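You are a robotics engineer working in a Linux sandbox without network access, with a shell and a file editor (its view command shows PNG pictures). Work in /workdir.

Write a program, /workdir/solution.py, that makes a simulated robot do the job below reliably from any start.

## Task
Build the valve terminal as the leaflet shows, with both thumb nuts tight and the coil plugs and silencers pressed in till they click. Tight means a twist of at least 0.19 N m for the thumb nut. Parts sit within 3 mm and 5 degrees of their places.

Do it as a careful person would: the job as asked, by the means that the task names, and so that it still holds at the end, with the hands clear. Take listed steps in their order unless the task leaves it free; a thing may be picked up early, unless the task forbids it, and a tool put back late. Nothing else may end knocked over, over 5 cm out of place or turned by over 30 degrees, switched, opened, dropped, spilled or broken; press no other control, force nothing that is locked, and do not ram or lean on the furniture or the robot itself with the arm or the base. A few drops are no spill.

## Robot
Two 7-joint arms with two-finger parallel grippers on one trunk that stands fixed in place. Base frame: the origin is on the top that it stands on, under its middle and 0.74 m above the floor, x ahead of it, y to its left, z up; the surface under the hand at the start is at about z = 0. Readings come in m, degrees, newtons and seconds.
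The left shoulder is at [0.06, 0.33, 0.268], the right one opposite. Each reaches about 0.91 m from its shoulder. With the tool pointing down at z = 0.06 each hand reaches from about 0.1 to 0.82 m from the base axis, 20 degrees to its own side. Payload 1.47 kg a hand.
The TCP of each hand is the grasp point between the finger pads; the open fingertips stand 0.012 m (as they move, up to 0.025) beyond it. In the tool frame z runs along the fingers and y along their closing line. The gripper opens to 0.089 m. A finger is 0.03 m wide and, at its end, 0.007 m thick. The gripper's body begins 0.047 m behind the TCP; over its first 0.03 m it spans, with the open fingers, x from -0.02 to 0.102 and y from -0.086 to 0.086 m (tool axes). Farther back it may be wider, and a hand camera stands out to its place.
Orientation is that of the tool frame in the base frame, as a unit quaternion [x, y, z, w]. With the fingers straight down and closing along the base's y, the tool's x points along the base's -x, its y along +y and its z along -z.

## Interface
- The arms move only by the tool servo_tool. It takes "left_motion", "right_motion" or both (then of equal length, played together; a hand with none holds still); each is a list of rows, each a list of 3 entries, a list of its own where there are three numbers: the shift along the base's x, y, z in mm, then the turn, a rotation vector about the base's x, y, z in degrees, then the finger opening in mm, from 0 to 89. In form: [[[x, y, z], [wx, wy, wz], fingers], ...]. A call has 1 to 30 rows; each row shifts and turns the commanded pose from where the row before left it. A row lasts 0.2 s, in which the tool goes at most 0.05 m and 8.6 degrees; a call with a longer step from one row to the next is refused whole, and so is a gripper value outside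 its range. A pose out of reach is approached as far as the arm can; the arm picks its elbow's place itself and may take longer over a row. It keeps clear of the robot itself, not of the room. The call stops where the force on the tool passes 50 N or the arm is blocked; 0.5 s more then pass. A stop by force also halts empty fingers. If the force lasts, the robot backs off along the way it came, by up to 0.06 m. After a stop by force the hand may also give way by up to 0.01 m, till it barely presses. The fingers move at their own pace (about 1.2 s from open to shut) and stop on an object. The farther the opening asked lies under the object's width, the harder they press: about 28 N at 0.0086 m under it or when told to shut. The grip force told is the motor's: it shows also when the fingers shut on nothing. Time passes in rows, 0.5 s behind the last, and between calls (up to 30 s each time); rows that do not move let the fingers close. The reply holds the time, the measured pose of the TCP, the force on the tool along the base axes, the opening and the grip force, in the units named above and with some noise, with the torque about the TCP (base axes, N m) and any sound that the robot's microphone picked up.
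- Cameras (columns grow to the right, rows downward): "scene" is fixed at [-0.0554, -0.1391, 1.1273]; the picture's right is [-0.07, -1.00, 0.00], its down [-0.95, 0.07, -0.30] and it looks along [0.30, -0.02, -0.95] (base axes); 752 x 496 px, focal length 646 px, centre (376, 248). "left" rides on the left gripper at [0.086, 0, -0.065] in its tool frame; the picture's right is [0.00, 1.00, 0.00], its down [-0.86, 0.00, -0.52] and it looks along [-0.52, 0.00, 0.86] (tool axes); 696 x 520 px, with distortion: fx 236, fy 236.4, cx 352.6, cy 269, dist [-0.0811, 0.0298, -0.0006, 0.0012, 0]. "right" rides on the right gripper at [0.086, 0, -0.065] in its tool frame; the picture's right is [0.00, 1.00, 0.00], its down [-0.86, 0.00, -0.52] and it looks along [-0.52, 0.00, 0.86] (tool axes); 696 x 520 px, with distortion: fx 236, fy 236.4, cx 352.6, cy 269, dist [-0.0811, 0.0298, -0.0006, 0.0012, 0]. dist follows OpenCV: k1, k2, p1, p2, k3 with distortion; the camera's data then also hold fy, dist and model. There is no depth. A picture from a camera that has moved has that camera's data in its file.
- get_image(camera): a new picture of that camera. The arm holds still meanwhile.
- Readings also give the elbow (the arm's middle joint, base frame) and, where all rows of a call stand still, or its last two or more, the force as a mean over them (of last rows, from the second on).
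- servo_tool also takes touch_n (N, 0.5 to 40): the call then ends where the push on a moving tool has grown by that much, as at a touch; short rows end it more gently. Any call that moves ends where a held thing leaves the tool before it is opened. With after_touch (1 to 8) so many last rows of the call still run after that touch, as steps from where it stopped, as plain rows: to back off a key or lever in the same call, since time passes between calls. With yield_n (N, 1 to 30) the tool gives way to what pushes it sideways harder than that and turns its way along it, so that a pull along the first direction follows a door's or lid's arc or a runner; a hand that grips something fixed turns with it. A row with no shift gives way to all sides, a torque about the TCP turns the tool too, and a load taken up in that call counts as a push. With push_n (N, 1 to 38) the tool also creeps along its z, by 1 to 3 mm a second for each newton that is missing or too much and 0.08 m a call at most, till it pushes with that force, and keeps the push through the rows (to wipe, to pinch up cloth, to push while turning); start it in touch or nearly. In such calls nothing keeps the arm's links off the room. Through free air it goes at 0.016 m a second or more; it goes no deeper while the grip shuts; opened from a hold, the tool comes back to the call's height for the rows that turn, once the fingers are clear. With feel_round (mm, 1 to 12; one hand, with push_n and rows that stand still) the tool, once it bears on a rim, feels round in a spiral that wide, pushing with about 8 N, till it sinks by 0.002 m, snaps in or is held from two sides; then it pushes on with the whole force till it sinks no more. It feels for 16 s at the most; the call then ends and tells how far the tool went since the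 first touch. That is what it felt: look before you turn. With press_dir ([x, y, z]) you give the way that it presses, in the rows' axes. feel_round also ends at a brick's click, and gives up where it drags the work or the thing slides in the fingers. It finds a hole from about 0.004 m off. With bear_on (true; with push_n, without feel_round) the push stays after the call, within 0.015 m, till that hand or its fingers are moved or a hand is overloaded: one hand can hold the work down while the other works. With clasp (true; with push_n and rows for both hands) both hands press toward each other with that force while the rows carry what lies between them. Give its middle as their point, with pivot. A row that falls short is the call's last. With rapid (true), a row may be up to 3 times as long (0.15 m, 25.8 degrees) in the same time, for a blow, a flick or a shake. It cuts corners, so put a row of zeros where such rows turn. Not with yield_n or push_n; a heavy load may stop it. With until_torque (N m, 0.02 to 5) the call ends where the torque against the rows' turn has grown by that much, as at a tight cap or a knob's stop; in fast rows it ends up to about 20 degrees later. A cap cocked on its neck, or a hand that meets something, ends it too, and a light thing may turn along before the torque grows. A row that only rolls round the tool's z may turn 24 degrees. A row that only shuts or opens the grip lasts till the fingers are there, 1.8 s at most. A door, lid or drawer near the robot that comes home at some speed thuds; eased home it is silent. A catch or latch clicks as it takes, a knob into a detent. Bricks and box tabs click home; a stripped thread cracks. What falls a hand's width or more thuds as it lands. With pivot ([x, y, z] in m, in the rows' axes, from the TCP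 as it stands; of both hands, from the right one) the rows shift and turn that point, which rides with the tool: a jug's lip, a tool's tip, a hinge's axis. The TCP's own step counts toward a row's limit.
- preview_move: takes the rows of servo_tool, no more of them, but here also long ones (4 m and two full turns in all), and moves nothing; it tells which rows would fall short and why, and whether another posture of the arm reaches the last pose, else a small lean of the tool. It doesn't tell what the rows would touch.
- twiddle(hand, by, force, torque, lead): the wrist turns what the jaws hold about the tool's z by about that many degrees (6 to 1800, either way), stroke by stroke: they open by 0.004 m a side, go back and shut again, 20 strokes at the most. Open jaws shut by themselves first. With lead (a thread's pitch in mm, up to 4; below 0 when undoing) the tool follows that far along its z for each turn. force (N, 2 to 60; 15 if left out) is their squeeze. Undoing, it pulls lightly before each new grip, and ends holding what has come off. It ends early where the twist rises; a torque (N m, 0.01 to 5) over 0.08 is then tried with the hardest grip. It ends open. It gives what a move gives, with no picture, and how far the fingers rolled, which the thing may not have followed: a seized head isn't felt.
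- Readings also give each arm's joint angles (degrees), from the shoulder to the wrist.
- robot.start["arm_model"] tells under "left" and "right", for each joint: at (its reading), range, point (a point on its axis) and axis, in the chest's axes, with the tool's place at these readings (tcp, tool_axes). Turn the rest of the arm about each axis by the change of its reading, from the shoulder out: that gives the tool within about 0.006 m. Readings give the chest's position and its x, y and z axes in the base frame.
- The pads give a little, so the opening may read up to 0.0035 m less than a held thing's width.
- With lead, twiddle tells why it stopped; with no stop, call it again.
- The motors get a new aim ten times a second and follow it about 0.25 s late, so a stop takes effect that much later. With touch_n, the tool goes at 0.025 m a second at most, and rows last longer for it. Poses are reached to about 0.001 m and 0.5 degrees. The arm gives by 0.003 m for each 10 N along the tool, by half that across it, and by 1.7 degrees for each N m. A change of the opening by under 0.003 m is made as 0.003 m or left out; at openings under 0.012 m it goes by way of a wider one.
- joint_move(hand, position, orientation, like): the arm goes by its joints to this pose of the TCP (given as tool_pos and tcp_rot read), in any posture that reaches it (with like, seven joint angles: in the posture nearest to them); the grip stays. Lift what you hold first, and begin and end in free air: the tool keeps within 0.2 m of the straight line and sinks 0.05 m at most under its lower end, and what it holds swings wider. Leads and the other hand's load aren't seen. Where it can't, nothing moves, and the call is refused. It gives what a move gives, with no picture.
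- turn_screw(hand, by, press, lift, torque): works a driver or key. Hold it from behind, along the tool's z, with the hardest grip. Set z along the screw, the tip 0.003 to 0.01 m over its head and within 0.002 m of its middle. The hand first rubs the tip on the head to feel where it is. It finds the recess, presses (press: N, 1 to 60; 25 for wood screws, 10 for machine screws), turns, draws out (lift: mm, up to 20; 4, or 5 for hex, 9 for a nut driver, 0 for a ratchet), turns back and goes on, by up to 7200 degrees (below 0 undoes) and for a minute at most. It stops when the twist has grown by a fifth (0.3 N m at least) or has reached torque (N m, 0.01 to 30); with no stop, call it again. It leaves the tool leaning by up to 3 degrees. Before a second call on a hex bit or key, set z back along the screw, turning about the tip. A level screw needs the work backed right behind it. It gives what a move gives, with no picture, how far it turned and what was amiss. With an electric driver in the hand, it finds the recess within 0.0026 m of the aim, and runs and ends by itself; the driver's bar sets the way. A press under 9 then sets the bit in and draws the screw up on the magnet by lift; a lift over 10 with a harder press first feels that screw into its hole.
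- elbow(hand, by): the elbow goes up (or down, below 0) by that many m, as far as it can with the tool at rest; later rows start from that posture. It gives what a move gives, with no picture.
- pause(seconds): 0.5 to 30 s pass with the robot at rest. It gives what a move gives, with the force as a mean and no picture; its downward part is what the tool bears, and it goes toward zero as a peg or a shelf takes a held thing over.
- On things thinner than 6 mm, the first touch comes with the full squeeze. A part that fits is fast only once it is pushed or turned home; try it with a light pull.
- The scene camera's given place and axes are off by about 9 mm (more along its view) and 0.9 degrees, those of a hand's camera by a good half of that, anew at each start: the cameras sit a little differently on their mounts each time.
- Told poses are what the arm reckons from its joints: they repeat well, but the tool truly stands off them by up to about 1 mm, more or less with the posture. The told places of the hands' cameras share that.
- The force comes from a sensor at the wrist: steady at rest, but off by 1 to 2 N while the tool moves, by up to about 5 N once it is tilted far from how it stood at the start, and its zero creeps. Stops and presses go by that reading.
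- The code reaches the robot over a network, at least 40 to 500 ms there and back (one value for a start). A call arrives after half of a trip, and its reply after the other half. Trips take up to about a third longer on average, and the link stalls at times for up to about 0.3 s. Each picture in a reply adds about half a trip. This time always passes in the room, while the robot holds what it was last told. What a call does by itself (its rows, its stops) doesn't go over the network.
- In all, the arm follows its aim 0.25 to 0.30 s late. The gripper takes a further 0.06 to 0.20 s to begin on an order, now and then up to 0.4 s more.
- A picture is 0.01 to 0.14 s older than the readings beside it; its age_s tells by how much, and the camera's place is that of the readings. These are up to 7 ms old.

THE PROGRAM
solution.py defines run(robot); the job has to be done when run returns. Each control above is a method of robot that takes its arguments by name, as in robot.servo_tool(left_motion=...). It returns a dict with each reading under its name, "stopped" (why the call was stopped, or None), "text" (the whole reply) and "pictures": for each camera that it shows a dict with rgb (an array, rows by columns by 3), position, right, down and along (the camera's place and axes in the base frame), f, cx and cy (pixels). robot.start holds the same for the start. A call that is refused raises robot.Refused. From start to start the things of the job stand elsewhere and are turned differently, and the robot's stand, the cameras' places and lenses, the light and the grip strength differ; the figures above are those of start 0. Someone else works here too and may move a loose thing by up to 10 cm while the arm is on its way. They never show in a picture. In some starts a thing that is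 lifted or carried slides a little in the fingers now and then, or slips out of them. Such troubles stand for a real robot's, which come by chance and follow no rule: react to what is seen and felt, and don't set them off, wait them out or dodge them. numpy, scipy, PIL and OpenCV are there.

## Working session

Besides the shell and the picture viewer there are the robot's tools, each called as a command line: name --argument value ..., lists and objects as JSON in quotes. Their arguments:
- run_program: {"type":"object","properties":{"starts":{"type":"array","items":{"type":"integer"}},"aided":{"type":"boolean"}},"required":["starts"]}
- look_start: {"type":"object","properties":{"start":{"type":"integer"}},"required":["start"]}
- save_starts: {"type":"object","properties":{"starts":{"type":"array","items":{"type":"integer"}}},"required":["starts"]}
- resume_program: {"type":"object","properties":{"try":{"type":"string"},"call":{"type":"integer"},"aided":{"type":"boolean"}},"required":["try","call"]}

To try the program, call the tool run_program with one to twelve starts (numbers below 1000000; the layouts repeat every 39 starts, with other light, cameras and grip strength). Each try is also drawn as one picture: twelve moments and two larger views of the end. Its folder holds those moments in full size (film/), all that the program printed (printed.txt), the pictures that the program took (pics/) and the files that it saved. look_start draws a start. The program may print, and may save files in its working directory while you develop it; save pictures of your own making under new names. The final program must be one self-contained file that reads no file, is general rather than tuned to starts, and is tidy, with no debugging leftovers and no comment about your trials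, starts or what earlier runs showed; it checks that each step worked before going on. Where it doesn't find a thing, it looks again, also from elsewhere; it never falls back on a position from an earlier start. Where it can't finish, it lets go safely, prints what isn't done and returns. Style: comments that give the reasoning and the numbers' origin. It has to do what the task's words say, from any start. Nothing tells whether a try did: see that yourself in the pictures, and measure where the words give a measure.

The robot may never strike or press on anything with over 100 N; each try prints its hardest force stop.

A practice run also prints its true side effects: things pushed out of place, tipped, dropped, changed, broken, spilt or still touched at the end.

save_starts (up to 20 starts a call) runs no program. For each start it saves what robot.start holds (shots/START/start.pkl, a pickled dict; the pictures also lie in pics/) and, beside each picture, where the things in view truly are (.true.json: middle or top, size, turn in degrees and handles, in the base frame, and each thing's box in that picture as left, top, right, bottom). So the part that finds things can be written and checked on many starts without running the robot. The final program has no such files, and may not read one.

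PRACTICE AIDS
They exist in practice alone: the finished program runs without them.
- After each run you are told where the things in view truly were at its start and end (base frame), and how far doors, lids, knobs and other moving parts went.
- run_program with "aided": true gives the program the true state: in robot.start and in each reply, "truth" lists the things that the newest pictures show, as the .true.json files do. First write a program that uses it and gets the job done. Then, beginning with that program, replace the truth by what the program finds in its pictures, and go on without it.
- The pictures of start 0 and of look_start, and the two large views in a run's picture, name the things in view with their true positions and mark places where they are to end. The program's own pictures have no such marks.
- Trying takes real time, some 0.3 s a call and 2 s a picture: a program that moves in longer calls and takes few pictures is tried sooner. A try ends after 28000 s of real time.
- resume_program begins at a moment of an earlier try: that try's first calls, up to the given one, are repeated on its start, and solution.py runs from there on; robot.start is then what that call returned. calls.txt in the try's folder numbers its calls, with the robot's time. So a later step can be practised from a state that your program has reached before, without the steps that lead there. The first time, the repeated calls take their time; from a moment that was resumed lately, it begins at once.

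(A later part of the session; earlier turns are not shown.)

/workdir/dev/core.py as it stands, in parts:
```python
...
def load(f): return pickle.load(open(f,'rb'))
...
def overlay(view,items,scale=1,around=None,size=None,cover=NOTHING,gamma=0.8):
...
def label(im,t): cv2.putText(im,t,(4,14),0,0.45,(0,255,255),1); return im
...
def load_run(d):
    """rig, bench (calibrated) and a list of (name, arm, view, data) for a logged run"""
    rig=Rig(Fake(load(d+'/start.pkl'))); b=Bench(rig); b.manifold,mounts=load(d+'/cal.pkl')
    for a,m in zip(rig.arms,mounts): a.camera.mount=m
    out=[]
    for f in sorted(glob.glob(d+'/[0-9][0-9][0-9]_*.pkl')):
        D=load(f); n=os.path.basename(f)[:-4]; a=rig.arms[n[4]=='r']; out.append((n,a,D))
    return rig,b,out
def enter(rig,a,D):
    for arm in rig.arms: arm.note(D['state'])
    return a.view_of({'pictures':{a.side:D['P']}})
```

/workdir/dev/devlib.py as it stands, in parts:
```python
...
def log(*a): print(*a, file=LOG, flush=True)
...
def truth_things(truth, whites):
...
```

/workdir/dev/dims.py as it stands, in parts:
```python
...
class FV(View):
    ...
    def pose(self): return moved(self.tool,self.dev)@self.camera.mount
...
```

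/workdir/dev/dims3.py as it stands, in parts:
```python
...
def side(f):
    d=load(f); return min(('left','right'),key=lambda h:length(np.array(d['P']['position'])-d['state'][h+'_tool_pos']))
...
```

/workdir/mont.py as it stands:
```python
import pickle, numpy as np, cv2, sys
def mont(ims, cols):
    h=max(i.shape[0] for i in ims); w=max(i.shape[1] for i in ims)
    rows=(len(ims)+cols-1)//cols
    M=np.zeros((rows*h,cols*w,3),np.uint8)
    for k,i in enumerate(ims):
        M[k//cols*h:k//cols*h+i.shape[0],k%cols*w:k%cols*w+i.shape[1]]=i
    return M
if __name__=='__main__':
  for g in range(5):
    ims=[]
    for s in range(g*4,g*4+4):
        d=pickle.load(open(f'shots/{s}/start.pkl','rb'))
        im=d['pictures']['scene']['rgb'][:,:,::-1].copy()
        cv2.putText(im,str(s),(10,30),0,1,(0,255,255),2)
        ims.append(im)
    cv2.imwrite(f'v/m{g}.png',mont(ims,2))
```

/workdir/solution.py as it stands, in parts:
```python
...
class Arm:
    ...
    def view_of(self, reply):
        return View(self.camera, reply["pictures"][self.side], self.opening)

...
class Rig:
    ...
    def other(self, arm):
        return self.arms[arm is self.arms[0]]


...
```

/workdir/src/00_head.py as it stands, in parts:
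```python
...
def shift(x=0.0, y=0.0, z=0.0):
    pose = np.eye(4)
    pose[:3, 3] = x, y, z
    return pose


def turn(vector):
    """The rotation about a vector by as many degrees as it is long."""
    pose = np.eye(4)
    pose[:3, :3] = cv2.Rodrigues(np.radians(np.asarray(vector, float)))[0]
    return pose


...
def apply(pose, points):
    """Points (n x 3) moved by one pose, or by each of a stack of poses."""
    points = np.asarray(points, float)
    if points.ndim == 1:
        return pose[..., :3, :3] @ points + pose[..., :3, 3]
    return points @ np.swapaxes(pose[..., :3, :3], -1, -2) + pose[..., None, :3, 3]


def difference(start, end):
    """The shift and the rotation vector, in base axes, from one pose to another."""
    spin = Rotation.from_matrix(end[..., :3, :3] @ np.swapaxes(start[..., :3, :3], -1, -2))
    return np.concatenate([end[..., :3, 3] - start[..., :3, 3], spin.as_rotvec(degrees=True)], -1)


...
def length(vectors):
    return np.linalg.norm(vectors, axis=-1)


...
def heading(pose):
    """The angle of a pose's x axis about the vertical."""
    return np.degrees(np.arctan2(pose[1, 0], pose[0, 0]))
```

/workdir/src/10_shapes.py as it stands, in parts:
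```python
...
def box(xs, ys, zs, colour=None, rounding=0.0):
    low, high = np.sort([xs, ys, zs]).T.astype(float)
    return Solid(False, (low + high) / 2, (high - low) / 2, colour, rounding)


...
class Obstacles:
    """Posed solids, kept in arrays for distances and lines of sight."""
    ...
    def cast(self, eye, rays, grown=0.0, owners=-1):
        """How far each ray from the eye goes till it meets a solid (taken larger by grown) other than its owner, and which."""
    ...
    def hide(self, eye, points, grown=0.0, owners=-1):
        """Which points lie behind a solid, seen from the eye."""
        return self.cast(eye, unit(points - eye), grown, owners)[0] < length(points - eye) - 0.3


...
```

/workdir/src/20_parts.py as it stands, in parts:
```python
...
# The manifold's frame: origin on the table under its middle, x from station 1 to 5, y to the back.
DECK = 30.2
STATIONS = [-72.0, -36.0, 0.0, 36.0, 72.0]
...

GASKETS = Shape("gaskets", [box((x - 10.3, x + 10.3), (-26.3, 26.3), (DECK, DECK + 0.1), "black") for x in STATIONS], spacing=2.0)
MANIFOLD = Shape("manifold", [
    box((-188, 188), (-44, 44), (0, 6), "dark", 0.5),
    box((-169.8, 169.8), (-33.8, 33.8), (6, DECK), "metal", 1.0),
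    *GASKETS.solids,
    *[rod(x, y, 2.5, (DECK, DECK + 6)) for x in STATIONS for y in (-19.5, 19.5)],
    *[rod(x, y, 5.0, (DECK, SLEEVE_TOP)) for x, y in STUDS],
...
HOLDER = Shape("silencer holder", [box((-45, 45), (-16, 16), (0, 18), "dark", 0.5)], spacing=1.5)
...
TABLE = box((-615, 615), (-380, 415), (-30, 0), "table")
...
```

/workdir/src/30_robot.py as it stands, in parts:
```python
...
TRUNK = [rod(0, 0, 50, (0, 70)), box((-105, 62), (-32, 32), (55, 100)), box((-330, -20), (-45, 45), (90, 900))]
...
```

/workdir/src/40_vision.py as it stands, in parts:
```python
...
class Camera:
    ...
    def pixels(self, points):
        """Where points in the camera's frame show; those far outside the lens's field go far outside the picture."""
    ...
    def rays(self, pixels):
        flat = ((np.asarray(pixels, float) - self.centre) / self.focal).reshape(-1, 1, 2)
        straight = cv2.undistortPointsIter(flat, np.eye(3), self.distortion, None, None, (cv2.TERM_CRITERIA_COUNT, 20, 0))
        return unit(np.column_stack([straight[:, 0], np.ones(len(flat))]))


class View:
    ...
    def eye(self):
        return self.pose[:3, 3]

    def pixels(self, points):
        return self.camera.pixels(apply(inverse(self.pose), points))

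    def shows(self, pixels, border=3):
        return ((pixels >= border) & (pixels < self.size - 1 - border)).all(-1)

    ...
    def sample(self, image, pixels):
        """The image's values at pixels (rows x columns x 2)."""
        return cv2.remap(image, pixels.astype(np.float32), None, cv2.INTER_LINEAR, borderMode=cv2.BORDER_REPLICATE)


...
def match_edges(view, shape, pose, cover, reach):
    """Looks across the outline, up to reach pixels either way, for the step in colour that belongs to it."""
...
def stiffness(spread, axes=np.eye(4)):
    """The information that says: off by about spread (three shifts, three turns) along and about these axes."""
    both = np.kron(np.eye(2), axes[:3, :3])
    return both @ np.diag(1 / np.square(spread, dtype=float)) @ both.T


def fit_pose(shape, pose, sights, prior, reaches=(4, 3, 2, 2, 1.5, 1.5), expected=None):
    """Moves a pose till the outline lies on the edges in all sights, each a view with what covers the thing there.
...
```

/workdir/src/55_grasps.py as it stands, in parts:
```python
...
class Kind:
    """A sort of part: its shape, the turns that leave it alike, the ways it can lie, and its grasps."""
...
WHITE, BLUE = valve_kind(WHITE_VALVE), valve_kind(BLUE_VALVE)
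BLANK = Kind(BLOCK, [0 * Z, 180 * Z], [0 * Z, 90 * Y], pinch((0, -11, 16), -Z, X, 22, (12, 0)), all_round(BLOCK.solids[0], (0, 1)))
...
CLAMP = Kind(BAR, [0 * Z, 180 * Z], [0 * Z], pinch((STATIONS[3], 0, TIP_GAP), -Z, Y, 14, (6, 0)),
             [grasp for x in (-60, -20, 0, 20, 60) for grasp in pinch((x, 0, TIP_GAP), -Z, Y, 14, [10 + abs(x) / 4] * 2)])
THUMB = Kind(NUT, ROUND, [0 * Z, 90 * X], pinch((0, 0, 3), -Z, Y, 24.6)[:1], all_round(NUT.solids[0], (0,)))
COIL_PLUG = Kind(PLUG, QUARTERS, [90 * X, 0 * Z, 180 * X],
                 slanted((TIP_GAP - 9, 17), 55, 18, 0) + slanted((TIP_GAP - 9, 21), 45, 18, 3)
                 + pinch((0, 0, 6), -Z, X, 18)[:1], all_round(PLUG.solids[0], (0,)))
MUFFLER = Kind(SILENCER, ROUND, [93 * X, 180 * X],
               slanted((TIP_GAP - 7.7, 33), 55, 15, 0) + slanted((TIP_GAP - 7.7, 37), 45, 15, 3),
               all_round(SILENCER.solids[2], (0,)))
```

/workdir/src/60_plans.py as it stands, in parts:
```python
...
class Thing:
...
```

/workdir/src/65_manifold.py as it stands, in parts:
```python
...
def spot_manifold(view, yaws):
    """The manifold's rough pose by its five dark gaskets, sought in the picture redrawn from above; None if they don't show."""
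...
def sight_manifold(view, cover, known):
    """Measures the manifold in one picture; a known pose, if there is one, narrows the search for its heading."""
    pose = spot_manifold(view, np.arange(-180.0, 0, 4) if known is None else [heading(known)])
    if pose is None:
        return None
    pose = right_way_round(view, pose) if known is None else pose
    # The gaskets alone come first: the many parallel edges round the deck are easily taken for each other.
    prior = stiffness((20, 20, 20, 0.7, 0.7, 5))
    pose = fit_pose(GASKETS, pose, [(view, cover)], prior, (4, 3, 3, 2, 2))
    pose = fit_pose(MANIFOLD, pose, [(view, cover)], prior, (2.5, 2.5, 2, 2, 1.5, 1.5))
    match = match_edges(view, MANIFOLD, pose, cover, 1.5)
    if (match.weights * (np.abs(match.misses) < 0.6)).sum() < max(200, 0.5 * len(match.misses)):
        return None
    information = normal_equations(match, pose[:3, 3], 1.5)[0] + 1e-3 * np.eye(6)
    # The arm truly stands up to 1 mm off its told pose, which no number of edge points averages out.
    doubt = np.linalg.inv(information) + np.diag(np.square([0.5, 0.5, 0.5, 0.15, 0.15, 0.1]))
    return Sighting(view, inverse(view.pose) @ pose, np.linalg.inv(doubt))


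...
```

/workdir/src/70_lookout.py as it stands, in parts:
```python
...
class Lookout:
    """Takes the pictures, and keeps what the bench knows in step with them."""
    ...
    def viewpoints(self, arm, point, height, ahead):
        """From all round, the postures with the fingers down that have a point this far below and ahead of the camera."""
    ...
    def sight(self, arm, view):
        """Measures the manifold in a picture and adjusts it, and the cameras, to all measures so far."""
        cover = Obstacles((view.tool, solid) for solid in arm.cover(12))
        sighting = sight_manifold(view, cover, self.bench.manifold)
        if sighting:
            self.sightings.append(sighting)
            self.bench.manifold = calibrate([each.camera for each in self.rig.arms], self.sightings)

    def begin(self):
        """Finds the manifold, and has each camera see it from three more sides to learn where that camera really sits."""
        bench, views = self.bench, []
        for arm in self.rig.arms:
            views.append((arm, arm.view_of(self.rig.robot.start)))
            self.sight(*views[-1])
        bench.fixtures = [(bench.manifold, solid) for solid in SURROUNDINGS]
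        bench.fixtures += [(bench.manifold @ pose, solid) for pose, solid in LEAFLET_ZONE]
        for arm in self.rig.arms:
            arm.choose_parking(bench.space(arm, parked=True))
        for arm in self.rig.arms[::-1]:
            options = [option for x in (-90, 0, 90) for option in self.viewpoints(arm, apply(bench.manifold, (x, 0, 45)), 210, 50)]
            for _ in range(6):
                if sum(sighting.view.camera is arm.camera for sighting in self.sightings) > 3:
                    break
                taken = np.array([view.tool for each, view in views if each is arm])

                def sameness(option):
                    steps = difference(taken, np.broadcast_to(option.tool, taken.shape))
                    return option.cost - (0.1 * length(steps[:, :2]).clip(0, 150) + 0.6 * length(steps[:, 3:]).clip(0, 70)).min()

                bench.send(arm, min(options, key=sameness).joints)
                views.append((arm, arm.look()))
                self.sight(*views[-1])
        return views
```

```bash
cd /workdir && python - <<'E'
p='src/20_parts.py'; s=open(p).read()
s=s.replace("DECK = 30.2","DECK = 30.0").replace('box((-188, 188), (-44, 44), (0, 6), "dark", 0.5)','box((-188.2, 188.2), (-45, 45), (0, 5), "dark", 0.6)').replace('box((-169.8, 169.8), (-33.8, 33.8), (6, DECK), "metal", 1.0)','box((-170, 170), (-34, 34), (5, DECK), "metal", 1.6)')
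s=s.replace("(DECK, DECK + 0.1)","(DECK, DECK + 0.15)")
open(p,'w').write(s)
E
cat > dev/recal.py <<'E'
from core import *
for d in sorted(glob.glob('runs/'+sys.argv[1]+'*')):
    rig,b,pics=load_run(d); lo=Lookout(b); b.manifold=None
    for a in rig.arms: a.camera.mount=a.camera.told_mount.copy()
    for a in rig.arms: lo.sight(a,a.view_of(rig.robot.start))
    for n,a,D in pics[:8]:
        k=len(lo.sightings); lo.sight(a,enter(rig,a,D))
        if len(lo.sightings)==k: print('  none',n)
    M=b.manifold; print(d,M[:3,3],heading(M).round(2),[difference(a.camera.told_mount,a.camera.mount) for a in rig.arms])
    R=np.array([difference(M,s.view.pose@s.seen) for s in lo.sightings]); print('   rms',np.sqrt((R**2).mean(0)),'max',np.abs(R).max(0))
    pickle.dump((M,[a.camera.mount for a in rig.arms]),open(d+'/cal.pkl','wb'))
E
python dev/recal.py 020
```

```text
  none 001_r
  none 008_l
runs/020_start0 [ 300.83 -229.96    0.  ] -89.98 [array([-2.11,  4.18,  0.63, -0.11, -0.15, -0.38]), array([ 0.55, -2.67, -0.58, -0.3 ,  0.19,  0.58])]
   rms [0.73 1.51 1.14 0.23 0.28 0.11] max [1.93 4.1  3.06 0.49 0.53 0.17]
  none 007_l
  none 008_l
runs/020_start15 [331.96 190.42   0.  ] -134.68 [array([ 3.01,  1.26, -2.83,  0.43, -0.11,  0.17]), array([-1.56, -2.47, -3.08, -0.01, -0.39, -0.1 ])]
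   rms [1.18 0.88 1.86 0.22 0.41 0.08] max [1.8  2.26 5.15 0.5  0.93 0.13]
  none 005_l
runs/020_start16 [249.39 -80.09   0.  ] -90.03 [array([ 4.93, -2.09, -2.82, -0.31,  0.23, -0.1 ]), array([-5.21, -2.24,  5.35, -0.44,  0.08,  0.03])]
   rms [0.21 0.26 0.38 0.15 0.28 0.1 ] max [0.38 0.46 0.7  0.28 0.48 0.2 ]
  none 002_r
  none 006_l
runs/020_start2 [300.15  69.83   0.  ] -90.04 [array([-4.51, -5.76,  6.41, -0.18, -0.29, -0.4 ]), array([  1.64,   1.93, -11.04,  -0.43,   0.78,   0.32])]
   rms [0.27 0.53 0.29 0.23 0.22 0.05] max [0.49 0.9  0.56 0.59 0.32 0.09]
  none 001_r
  none 006_l
runs/020_start4 [299.97  70.49   0.  ] -89.8 [array([-8.58,  1.49,  7.69,  0.12,  0.45, -0.63]), array([-2.41, -1.59,  0.81, -0.06,  0.32, -0.17])]
   rms [0.58 0.97 1.19 0.22 0.22 0.09] max [1.02 1.97 3.2  0.5  0.38 0.15]
  none 005_l
runs/020_start5 [ 300.34 -230.58    0.  ] -90.1 [array([-1.74,  4.86,  4.53,  0.25, -0.18, -0.25]), array([ 6.14, -3.35, -8.93, -0.04, -0.14, -0.38])]
   rms [0.89 1.53 1.09 0.29 0.26 0.06] max [1.99 4.06 3.01 0.43 0.45 0.12]
```

```bash
cd /workdir && cat > dev/t15.py <<'E'
from core import *
ims=[]
for d in sorted(glob.glob('runs/020*')):
    rig,b,pics=load_run(d); M=b.manifold
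    V=[('s'+a.side[0],a,a.view_of(rig.robot.start)) for a in rig.arms]+[(n,a,enter(rig,a,D)) for n,a,D in pics[:8]]
    for n,a,v in V:
        cover=Obstacles((v.tool,s) for s in a.cover(12))
        p=spot_manifold(v,[heading(M)])
        if p is None: print(d,n,'not spotted'); ims.append(label(overlay(v,[(MANIFOLD,M)],0.6),d[8:]+n)); continue
        prior=stiffness((20,20,20,.7,.7,5))
        p1=fit_pose(GASKETS,p,[(v,cover)],prior,(4,3,3,2,2)); p2=fit_pose(MANIFOLD,p1,[(v,cover)],prior,(2.5,2.5,2,2,1.5,1.5))
        m=match_edges(v,MANIFOLD,p2,cover,1.5); sup=(m.weights*(np.abs(m.misses)<.6)).mean()
        e=difference(M,p2)
        if sup<0.55 or length(e[:3])>1.5:
            print(d,n,round(sup,2),len(m.misses),difference(M,p),difference(M,p1),e); ims.append(label(overlay(v,[(MANIFOLD,p2)],0.6),d[8:]+n))
cv2.imwrite('v/out.png',mont(ims,4))
E
python dev/t15.py
```

```text
runs/020_start0 sr 0.84 751 [  7.01  15.61 -12.06   0.     0.     0.  ] [ 2.3   5.19 -3.83  0.16  0.38  0.17] [ 2.65  5.46 -4.06  0.17  0.5   0.16]
runs/020_start0 001_r 0.39 842 [-9.7   1.87  2.24  0.    0.   -3.  ] [-9.45  0.87  0.47 -0.25  0.4  -0.74] [-9.37  0.72  0.23 -0.37  0.71 -0.31]
runs/020_start0 008_l not spotted
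runs/020_start15 sr 0.72 1192 [ 0.03  2.89 -4.18  0.    0.    0.  ] [ 1.1   1.87 -4.1   0.15 -0.37 -0.08] [ 1.78  2.26 -5.16 -0.04 -0.88 -0.12]
runs/020_start15 007_l not spotted
runs/020_start15 008_l not spotted
runs/020_start16 sr not spotted
runs/020_start16 005_l 0.24 860 [-3.25 -0.72  6.64  0.    0.   -3.  ] [-3.95 -0.16  2.98 -0.14  0.04 -3.17] [-4.19 -0.29  1.72 -0.55  0.   -3.16]
runs/020_start2 002_r 0.37 868 [-8.82  1.7   6.86  0.    0.   -3.  ] [-9.18  1.13  1.24 -0.3   0.21 -1.76] [-9.16  1.26  0.79 -0.    0.46 -1.38]
runs/020_start2 006_l not spotted
runs/020_start4 sr 0.86 1092 [-0.06 -3.97  3.92  0.    0.    0.  ] [-0.72 -0.56 -0.18  0.09  0.16  0.07] [-0.71  2.01 -3.27  0.5  -0.22 -0.05]
runs/020_start4 001_r not spotted
runs/020_start4 004_r 0.87 1029 [ 0.85 -2.03  2.22  0.    0.    1.  ] [ 0.9  -1.43  0.53  0.14  0.21  0.08] [ 1.02 -1.45  0.58  0.13 -0.18  0.08]
runs/020_start4 006_l not spotted
runs/020_start5 sl not spotted
runs/020_start5 sr 0.96 784 [ 1.77  4.55 -3.96  0.    0.   -1.  ] [ 1.67  3.77 -2.8   0.04  0.28  0.08] [ 1.54  3.23 -2.39  0.04  0.3   0.04]
runs/020_start5 005_l 0.18 824 [-12.89  -0.83   6.42   0.     0.    -3.  ] [-12.9   -0.73   4.91  -0.67  -0.01  -2.49] [-12.49  -0.63   4.9   -0.83  -0.29  -2.31]
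```

View /workdir/v/out.png

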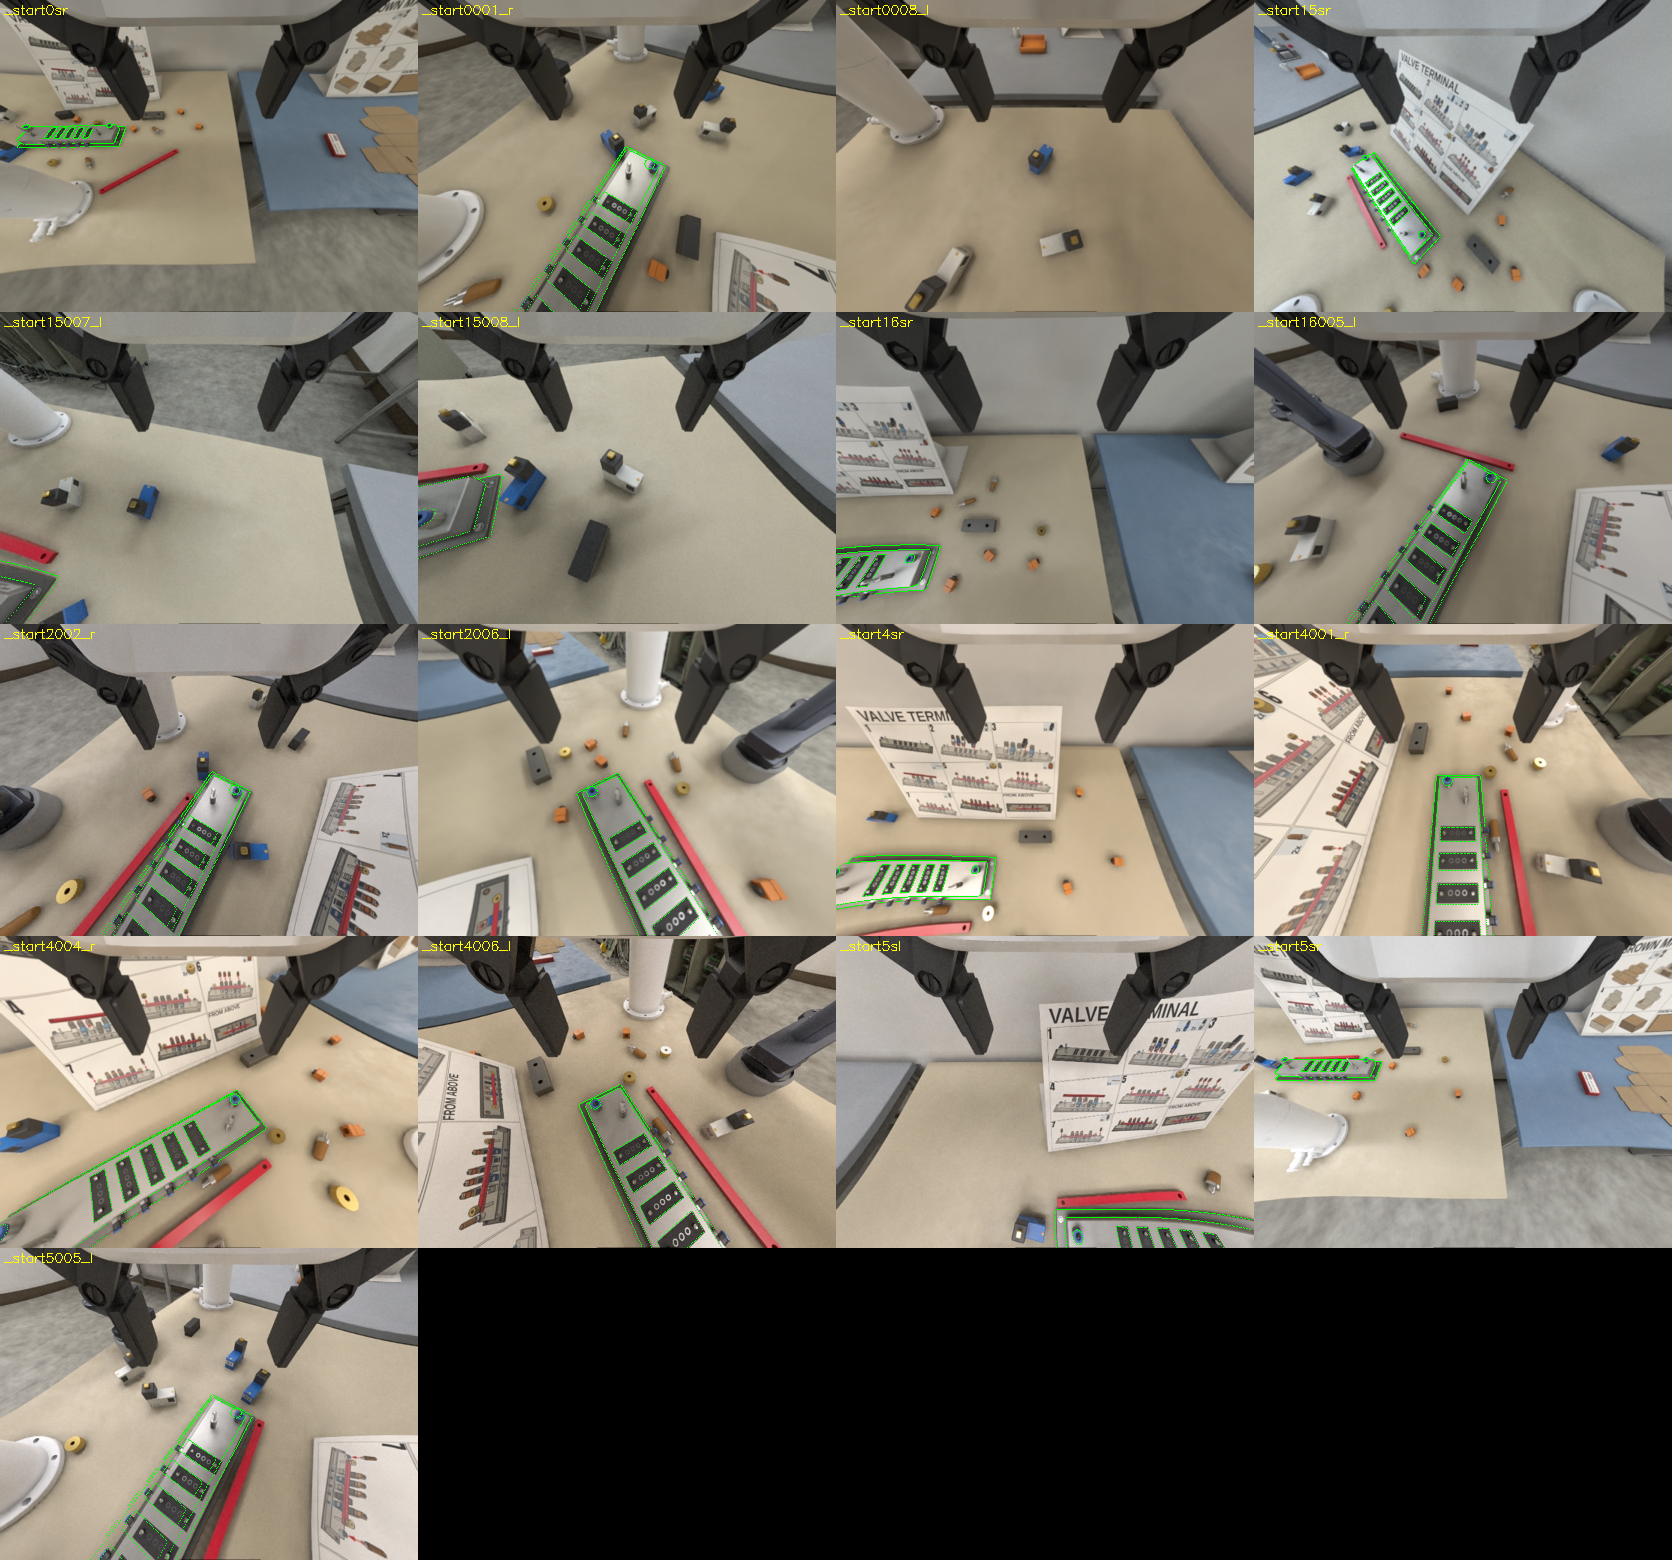

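```bash
cd /workdir && python - <<'E'
p='src/65_manifold.py'; s=open(p).read()
s=s.replace('''    doubt = np.linalg.inv(information) + np.diag(np.square([0.5, 0.5, 0.5, 0.15, 0.15, 0.1]))
''','''    doubt = np.linalg.inv(information) + np.diag(np.square([0.5, 0.5, 0.5, 0.2, 0.2, 0.1]))
    # Glare widens bright faces by a fraction of a pixel, which shows as an error in range: 0.5 mm at 250, 3 at 600.
    sight_line = pose[:3, 3] - view.eye
    doubt[:3, :3] += np.outer(sight_line, sight_line) * (8e-6 * length(sight_line)) ** 2
''')
open(p,'w').write(s)
p='src/70_lookout.py'; s=open(p).read()
s=s.replace("for x in (-90, 0, 90) for option in self.viewpoints(arm, apply(bench.manifold, (x, 0, 45)), 210, 50)]","for x in (-45, 45) for option in self.viewpoints(arm, apply(bench.manifold, (x, 0, 45)), 210, 100)]")
open(p,'w').write(s)
E
python dev/recal.py 020 | grep -v none
cat > dev/truthfit.py <<'E'
from core import *
exec(open('dev/devlib.py').read().split("def lying")[1].join(["def lying",""]))
def hand(v,a,g=3): return [(v.tool,s) for s in a.cover(g)]
def true_things(d,b,views):
    """things from the truth, with colours of valves and headings of silencers settled by the pictures"""
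    T=list(load(d+'/truth.pkl').values()); out=[]
    for u in T:
        th,fx=truth_things([u],[])
        if u['name']=='silencer holder': th=[Thing(STAND,shift(1000*u['centre'][0],1000*u['centre'][1],0)@turn(u['yaw']*Z))]
        if not th: continue
        t=th[0]
        def at(p):
            c=[v.sample(v.rgb,v.pixels(p[None])[None])[0,0] for v,a in views if v.shows(v.pixels(p[None]))[0] and length(v.eye-p)<450 and not Obstacles(hand(v,a)).hide(v.eye,p[None])[0]]
            return np.median(np.log(np.array(c)+5),0) if c else np.zeros(3)
        if t.kind is BLUE:
            c=at(apply(t.pose,(0,-10,29)))
            if c[2]-c[0]<0.2: t.kind=WHITE
        if t.kind is MUFFLER:
            c=1000*np.array(u['centre']); c[2]=0
            def red(y):
                P=shift(*c)@turn(y*Z)@MUFFLER.rests[0]; a=at(apply(P,(0,3,45))); return a[0]-a[2]
            ys=np.arange(0,360,10.); r=np.array([red(y) for y in ys]); r=np.maximum(r-np.median(r),0)**3
            y=np.degrees(np.angle((r*np.exp(1j*np.radians(ys))).sum())); t.pose=shift(*c)@turn(y*Z)@MUFFLER.rests[0]
        out.append(t)
    for t in out:
        sights=[(v,Obstacles(hand(v,a)+[(o.pose,s) for o in out if o is not t for s in o.kind.shape.solids]+[(b.manifold,s) for s in MANIFOLD.solids])) for v,a in views if length(v.eye-t.middle)<380]
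        p0=t.pose; t.pose=fit_pose(t.kind.shape,t.pose,sights,stiffness((1,1,.01,.01,.01,10 if t.kind is MUFFLER else 1)),(2,1.5,1.5))
        t.off=difference(p0@shift(*t.kind.shape.middle),t.pose@shift(*t.kind.shape.middle))
    return out,[u for u in T if u['name']=='leaflet']
STAND=Kind(HOLDER,[0*Z,180*Z],[0*Z],[],[])
if __name__=='__main__':
    for d in sorted(glob.glob('runs/'+sys.argv[1]+'*')):
        rig,b,pics=load_run(d); views=[(enter(rig,a,D),a) for n,a,D in pics]
        th,lf=true_things(d,b,views); O=np.array([t.off for t in th]); print(d,len(th),O.mean(0),O.std(0))
        pickle.dump(([(t.kind.name,t.pose) for t in th],lf),open(d+'/things.pkl','wb'))
E
python dev/truthfit.py 020
```

```text
runs/020_start0 [ 300.82 -229.99    0.  ] -89.99 [array([-2.19,  4.3 ,  0.6 , -0.1 , -0.13, -0.37]), array([ 0.65, -2.3 , -0.69, -0.25,  0.18,  0.61])]
   rms [0.8  1.47 1.23 0.22 0.28 0.11] max [2.18 3.98 3.3  0.5  0.51 0.17]
runs/020_start15 [331.89 190.32   0.  ] -134.69 [array([ 2.82,  1.33, -2.68,  0.44, -0.08,  0.18]), array([-2.28, -2.  , -3.07,  0.04, -0.26, -0.1 ])]
   rms [1.13 0.94 2.   0.23 0.38 0.07] max [1.59 2.48 5.54 0.52 0.79 0.12]
runs/020_start16 [249.4  -80.03   0.  ] -90.03 [array([ 5.01, -2.11, -2.71, -0.32,  0.21, -0.1 ]), array([-5.29, -2.2 ,  5.4 , -0.43,  0.09,  0.04])]
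   rms [0.19 0.28 0.39 0.15 0.27 0.1 ] max [0.34 0.53 0.62 0.27 0.47 0.2 ]
runs/020_start2 [300.18  69.8    0.  ] -90.04 [array([-4.57, -5.82,  6.53, -0.19, -0.29, -0.4 ]), array([  1.64,   2.1 , -10.82,  -0.41,   0.77,   0.32])]
   rms [0.28 0.52 0.38 0.23 0.22 0.04] max [0.51 0.86 0.85 0.59 0.31 0.09]
runs/020_start4 [300.03  70.33   0.  ] -89.82 [array([-8.28,  1.47,  7.87,  0.13,  0.39, -0.61]), array([-2.1 , -1.05,  0.87,  0.01,  0.28, -0.13])]
   rms [0.59 1.   1.34 0.2  0.23 0.09] max [0.99 2.2  3.63 0.43 0.4  0.15]
runs/020_start5 [ 300.31 -230.64    0.  ] -90.09 [array([-1.76,  4.86,  4.49,  0.25, -0.18, -0.25]), array([ 6.15, -3.03, -9.01,  0.01, -0.15, -0.36])]
   rms [0.96 1.5  1.2  0.28 0.26 0.06] max [2.2  3.98 3.32 0.43 0.49 0.11]
runs/020_start0 15 [ 0.41  0.08  0.   -0.   -0.    0.06] [0.27 0.34 0.   0.   0.   0.28]
runs/020_start15 15 [-0.19 -0.24  0.   -0.    0.   -0.05] [0.33 0.42 0.   0.   0.   0.37]
runs/020_start16 15 [-0.43  0.3   0.    0.   -0.   -0.04] [0.34 0.33 0.   0.   0.   0.64]
runs/020_start2 15 [ 0.05 -0.22  0.    0.   -0.    0.12] [0.21 0.19 0.   0.   0.   0.41]
runs/020_start4 15 [ 0.04 -0.05  0.    0.   -0.    0.08] [0.36 0.32 0.   0.   0.   0.18]
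runs/020_start5 15 [-0.11 -0.05 -0.   -0.    0.    0.02] [0.35 0.28 0.   0.   0.   0.37]
```

```bash
cd /workdir && cat > dev/colstat.py <<'E'
from truthfit import *
KN={k.name:k for k in (WHITE,BLUE,BLANK,CLAMP,THUMB,COIL_PLUG,MUFFLER,STAND)}
def leaf_solids(u):
    P=shift(1000*u['centre'][0],1000*u['centre'][1],0)@turn(u['yaw']*Z)
    return [(P@turn(a*Z)@shift(0,-97,0)@turn(-20*X),box((-210,210),(0,1),(0,282),'paper')) for a in (0,180)]
data={}; rng=np.random.default_rng(0)
for d in sorted(glob.glob('runs/020*')):
    rig,b,pics=load_run(d); th,lf=load(d+'/things.pkl')
    for n,a,D in pics:
        v=enter(rig,a,D); o=rig.other(a)
        posed=[(p,s) for k,p in th for s in KN[k].shape.solids]+[(b.manifold,s) for s in MANIFOLD.solids+[TABLE]]+leaf_solids(lf[0])
        names=[(s.colour or '')+(':'+k[:5] if s.colour in('black','brass','dark','blue') else '') for k,p in th for s in KN[k].shape.solids]+[s.colour and s.colour+':man' for s in MANIFOLD.solids]+['table','paper','paper']
        posed+=hand(v,a,4)+[(np.eye(4),s) for s in TRUNK+a.chain.column+o.chain.column]; names=np.array([x or '' for x in names]+['']*(len(posed)-len(names)+1))
        px=np.stack(np.meshgrid(np.arange(0,696),np.arange(0,520)),-1).reshape(-1,2)
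        if not hasattr(a.camera,'R'): a.camera.R=a.camera.rays(px)
        ob=Obstacles(posed); res=[ob.cast(v.eye,r@v.pose[:3,:3].T) for r in np.array_split(a.camera.R,8)]
        depth=np.concatenate([r[0] for r in res]).reshape(520,696); idx=np.concatenate([r[1] for r in res]).reshape(520,696)
        L=np.log(v.rgb+6); cls=names[idx]; tab=(cls=='table')&(depth<600)
        ref=np.median(L[tab],0)
        w=cv2.erode(tab.astype(np.uint8),np.ones((5,5))).astype(np.float32)
        sm=lambda x:cv2.GaussianBlur(cv2.resize(x,(87,65),interpolation=cv2.INTER_AREA),(0,0),5)
        loc=cv2.resize((sm(L*w[...,None])+0.02*ref.astype(np.float32))/(sm(w)[...,None]+0.02),(696,520))
        for c in np.unique(cls):
            if not c: continue
            m=(cv2.erode((cls==c).astype(np.uint8),np.ones((3,3)))>0)&(depth<450); ii=np.argwhere(m)
            if len(ii)==0: continue
            ii=ii[rng.choice(len(ii),min(len(ii),1500 if c=='table' else 200),replace=False)]
            data.setdefault(c,[]).append(np.hstack([L[ii[:,0],ii[:,1]]-ref,L[ii[:,0],ii[:,1]]-loc[ii[:,0],ii[:,1]]]))
    print(d,np.exp(ref),flush=True)
pickle.dump({c:np.vstack(x) for c,x in data.items()},open('dev/col.pkl','wb'))
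E
time python dev/colstat.py; cat > dev/colplot.py <<'E'
from core import *
data=load('dev/col.pkl'); ims=[]
def feat(L): return np.column_stack([L.mean(1),L[:,0]-L[:,1],L[:,2]-L[:,1]])
for c,x in data.items():
    f=feat(x[:,3:]); g=feat(x[:,:3]); print(c.ljust(12),len(f),np.median(f,0),f.std(0),'global',g.std(0))
    im=np.zeros((200,400,3),np.uint8)
    for o,(a,b,ra,rb) in enumerate(((1,2,(-0.8,1.7),(-1.5,1.0)),(0,2,(-2,1),(-1.5,1.0)))):
        h=np.histogram2d(f[:,b],f[:,a],200,(rb,ra))[0]; h=np.log1p(h/len(f)*8000); t=cv2.applyColorMap((np.clip(h/4,0,1)*255).astype(np.uint8),cv2.COLORMAP_INFERNO)
        cv2.line(t,(int(-ra[0]/(ra[1]-ra[0])*200),0),(int(-ra[0]/(ra[1]-ra[0])*200),200),(90,90,90)); cv2.line(t,(0,120),(200,120),(90,90,90)); im[:,200*o:200*o+200]=t
    ims.append(label(im,c))
cv2.imwrite('v/out.png',mont(ims,4))
E
python dev/colplot.py
```

```text
runs/020_start0 [119.91 107.66  84.66]
runs/020_start15 [136.88 130.66 111.48]
runs/020_start16 [131.51 123.21 103.72]
runs/020_start2 [140.28 128.28 109.38]
runs/020_start4 [177.22 155.26 122.42]
runs/020_start5 [197.64 184.33 158.46]
black:blank  6949 [-0.99 -0.04  0.12] [0.31 0.04 0.07] global [0.3  0.04 0.07]
black:blue   10004 [-1.12 -0.05  0.15] [0.3  0.07 0.11] global [0.31 0.07 0.11]
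black:coil   4073 [-1.29  0.03  0.04] [0.31 0.13 0.14] global [0.31 0.13 0.14]
black:man    14766 [-1.   -0.07  0.16] [0.29 0.02 0.02] global [0.29 0.02 0.02]
black:white  12790 [-1.14 -0.03  0.09] [0.31 0.04 0.07] global [0.32 0.04 0.06]
blue:blue    10800 [-0.68 -0.5   0.62] [0.34 0.26 0.17] global [0.35 0.26 0.17]
blue:man     11964 [-0.48 -0.39  0.61] [0.44 0.15 0.15] global [0.44 0.15 0.15]
brass:blue   5658 [-0.42  0.11 -0.4 ] [0.54 0.06 0.18] global [0.55 0.06 0.19]
brass:thumb  14235 [-0.48  0.11 -0.44] [0.47 0.09 0.22] global [0.5  0.09 0.22]
brass:white  7469 [-0.51  0.1  -0.4 ] [0.59 0.08 0.22] global [0.59 0.08 0.22]
brown        12429 [-0.61  0.28 -0.37] [0.28 0.12 0.18] global [0.26 0.11 0.18]
dark:man     18497 [-0.64 -0.06  0.11] [0.37 0.03 0.04] global [0.41 0.03 0.05]
metal:man    18200 [ 0.   -0.07  0.13] [0.31 0.02 0.03] global [0.32 0.02 0.03]
orange       13269 [-0.38  0.47 -0.49] [0.38 0.09 0.17] global [0.38 0.09 0.18]
paper        15480 [ 0.26 -0.05  0.12] [0.34 0.12 0.05] global [0.35 0.12 0.05]
steel        9222 [-0.21 -0.03  0.07] [0.33 0.04 0.07] global [0.38 0.04 0.07]
table        150000 [ 0.01 -0.    0.  ] [0.1  0.01 0.01] global [0.17 0.02 0.02]
white        13882 [-0.23 -0.04  0.08] [0.47 0.16 0.17] global [0.49 0.15 0.17]
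hole         2238 [-1.81  1.39  0.21] [0.48 0.49 0.17] global [0.48 0.49 0.17]
red          14995 [-0.6   1.13  0.28] [0.37 0.35 0.15] global [0.38 0.36 0.14]
dark:silen   8822 [-0.62 -0.05  0.1 ] [0.42 0.04 0.07] global [0.44 0.04 0.08]
real	0m41.632s
user	1m3.384s
sys	0m0.594s
```

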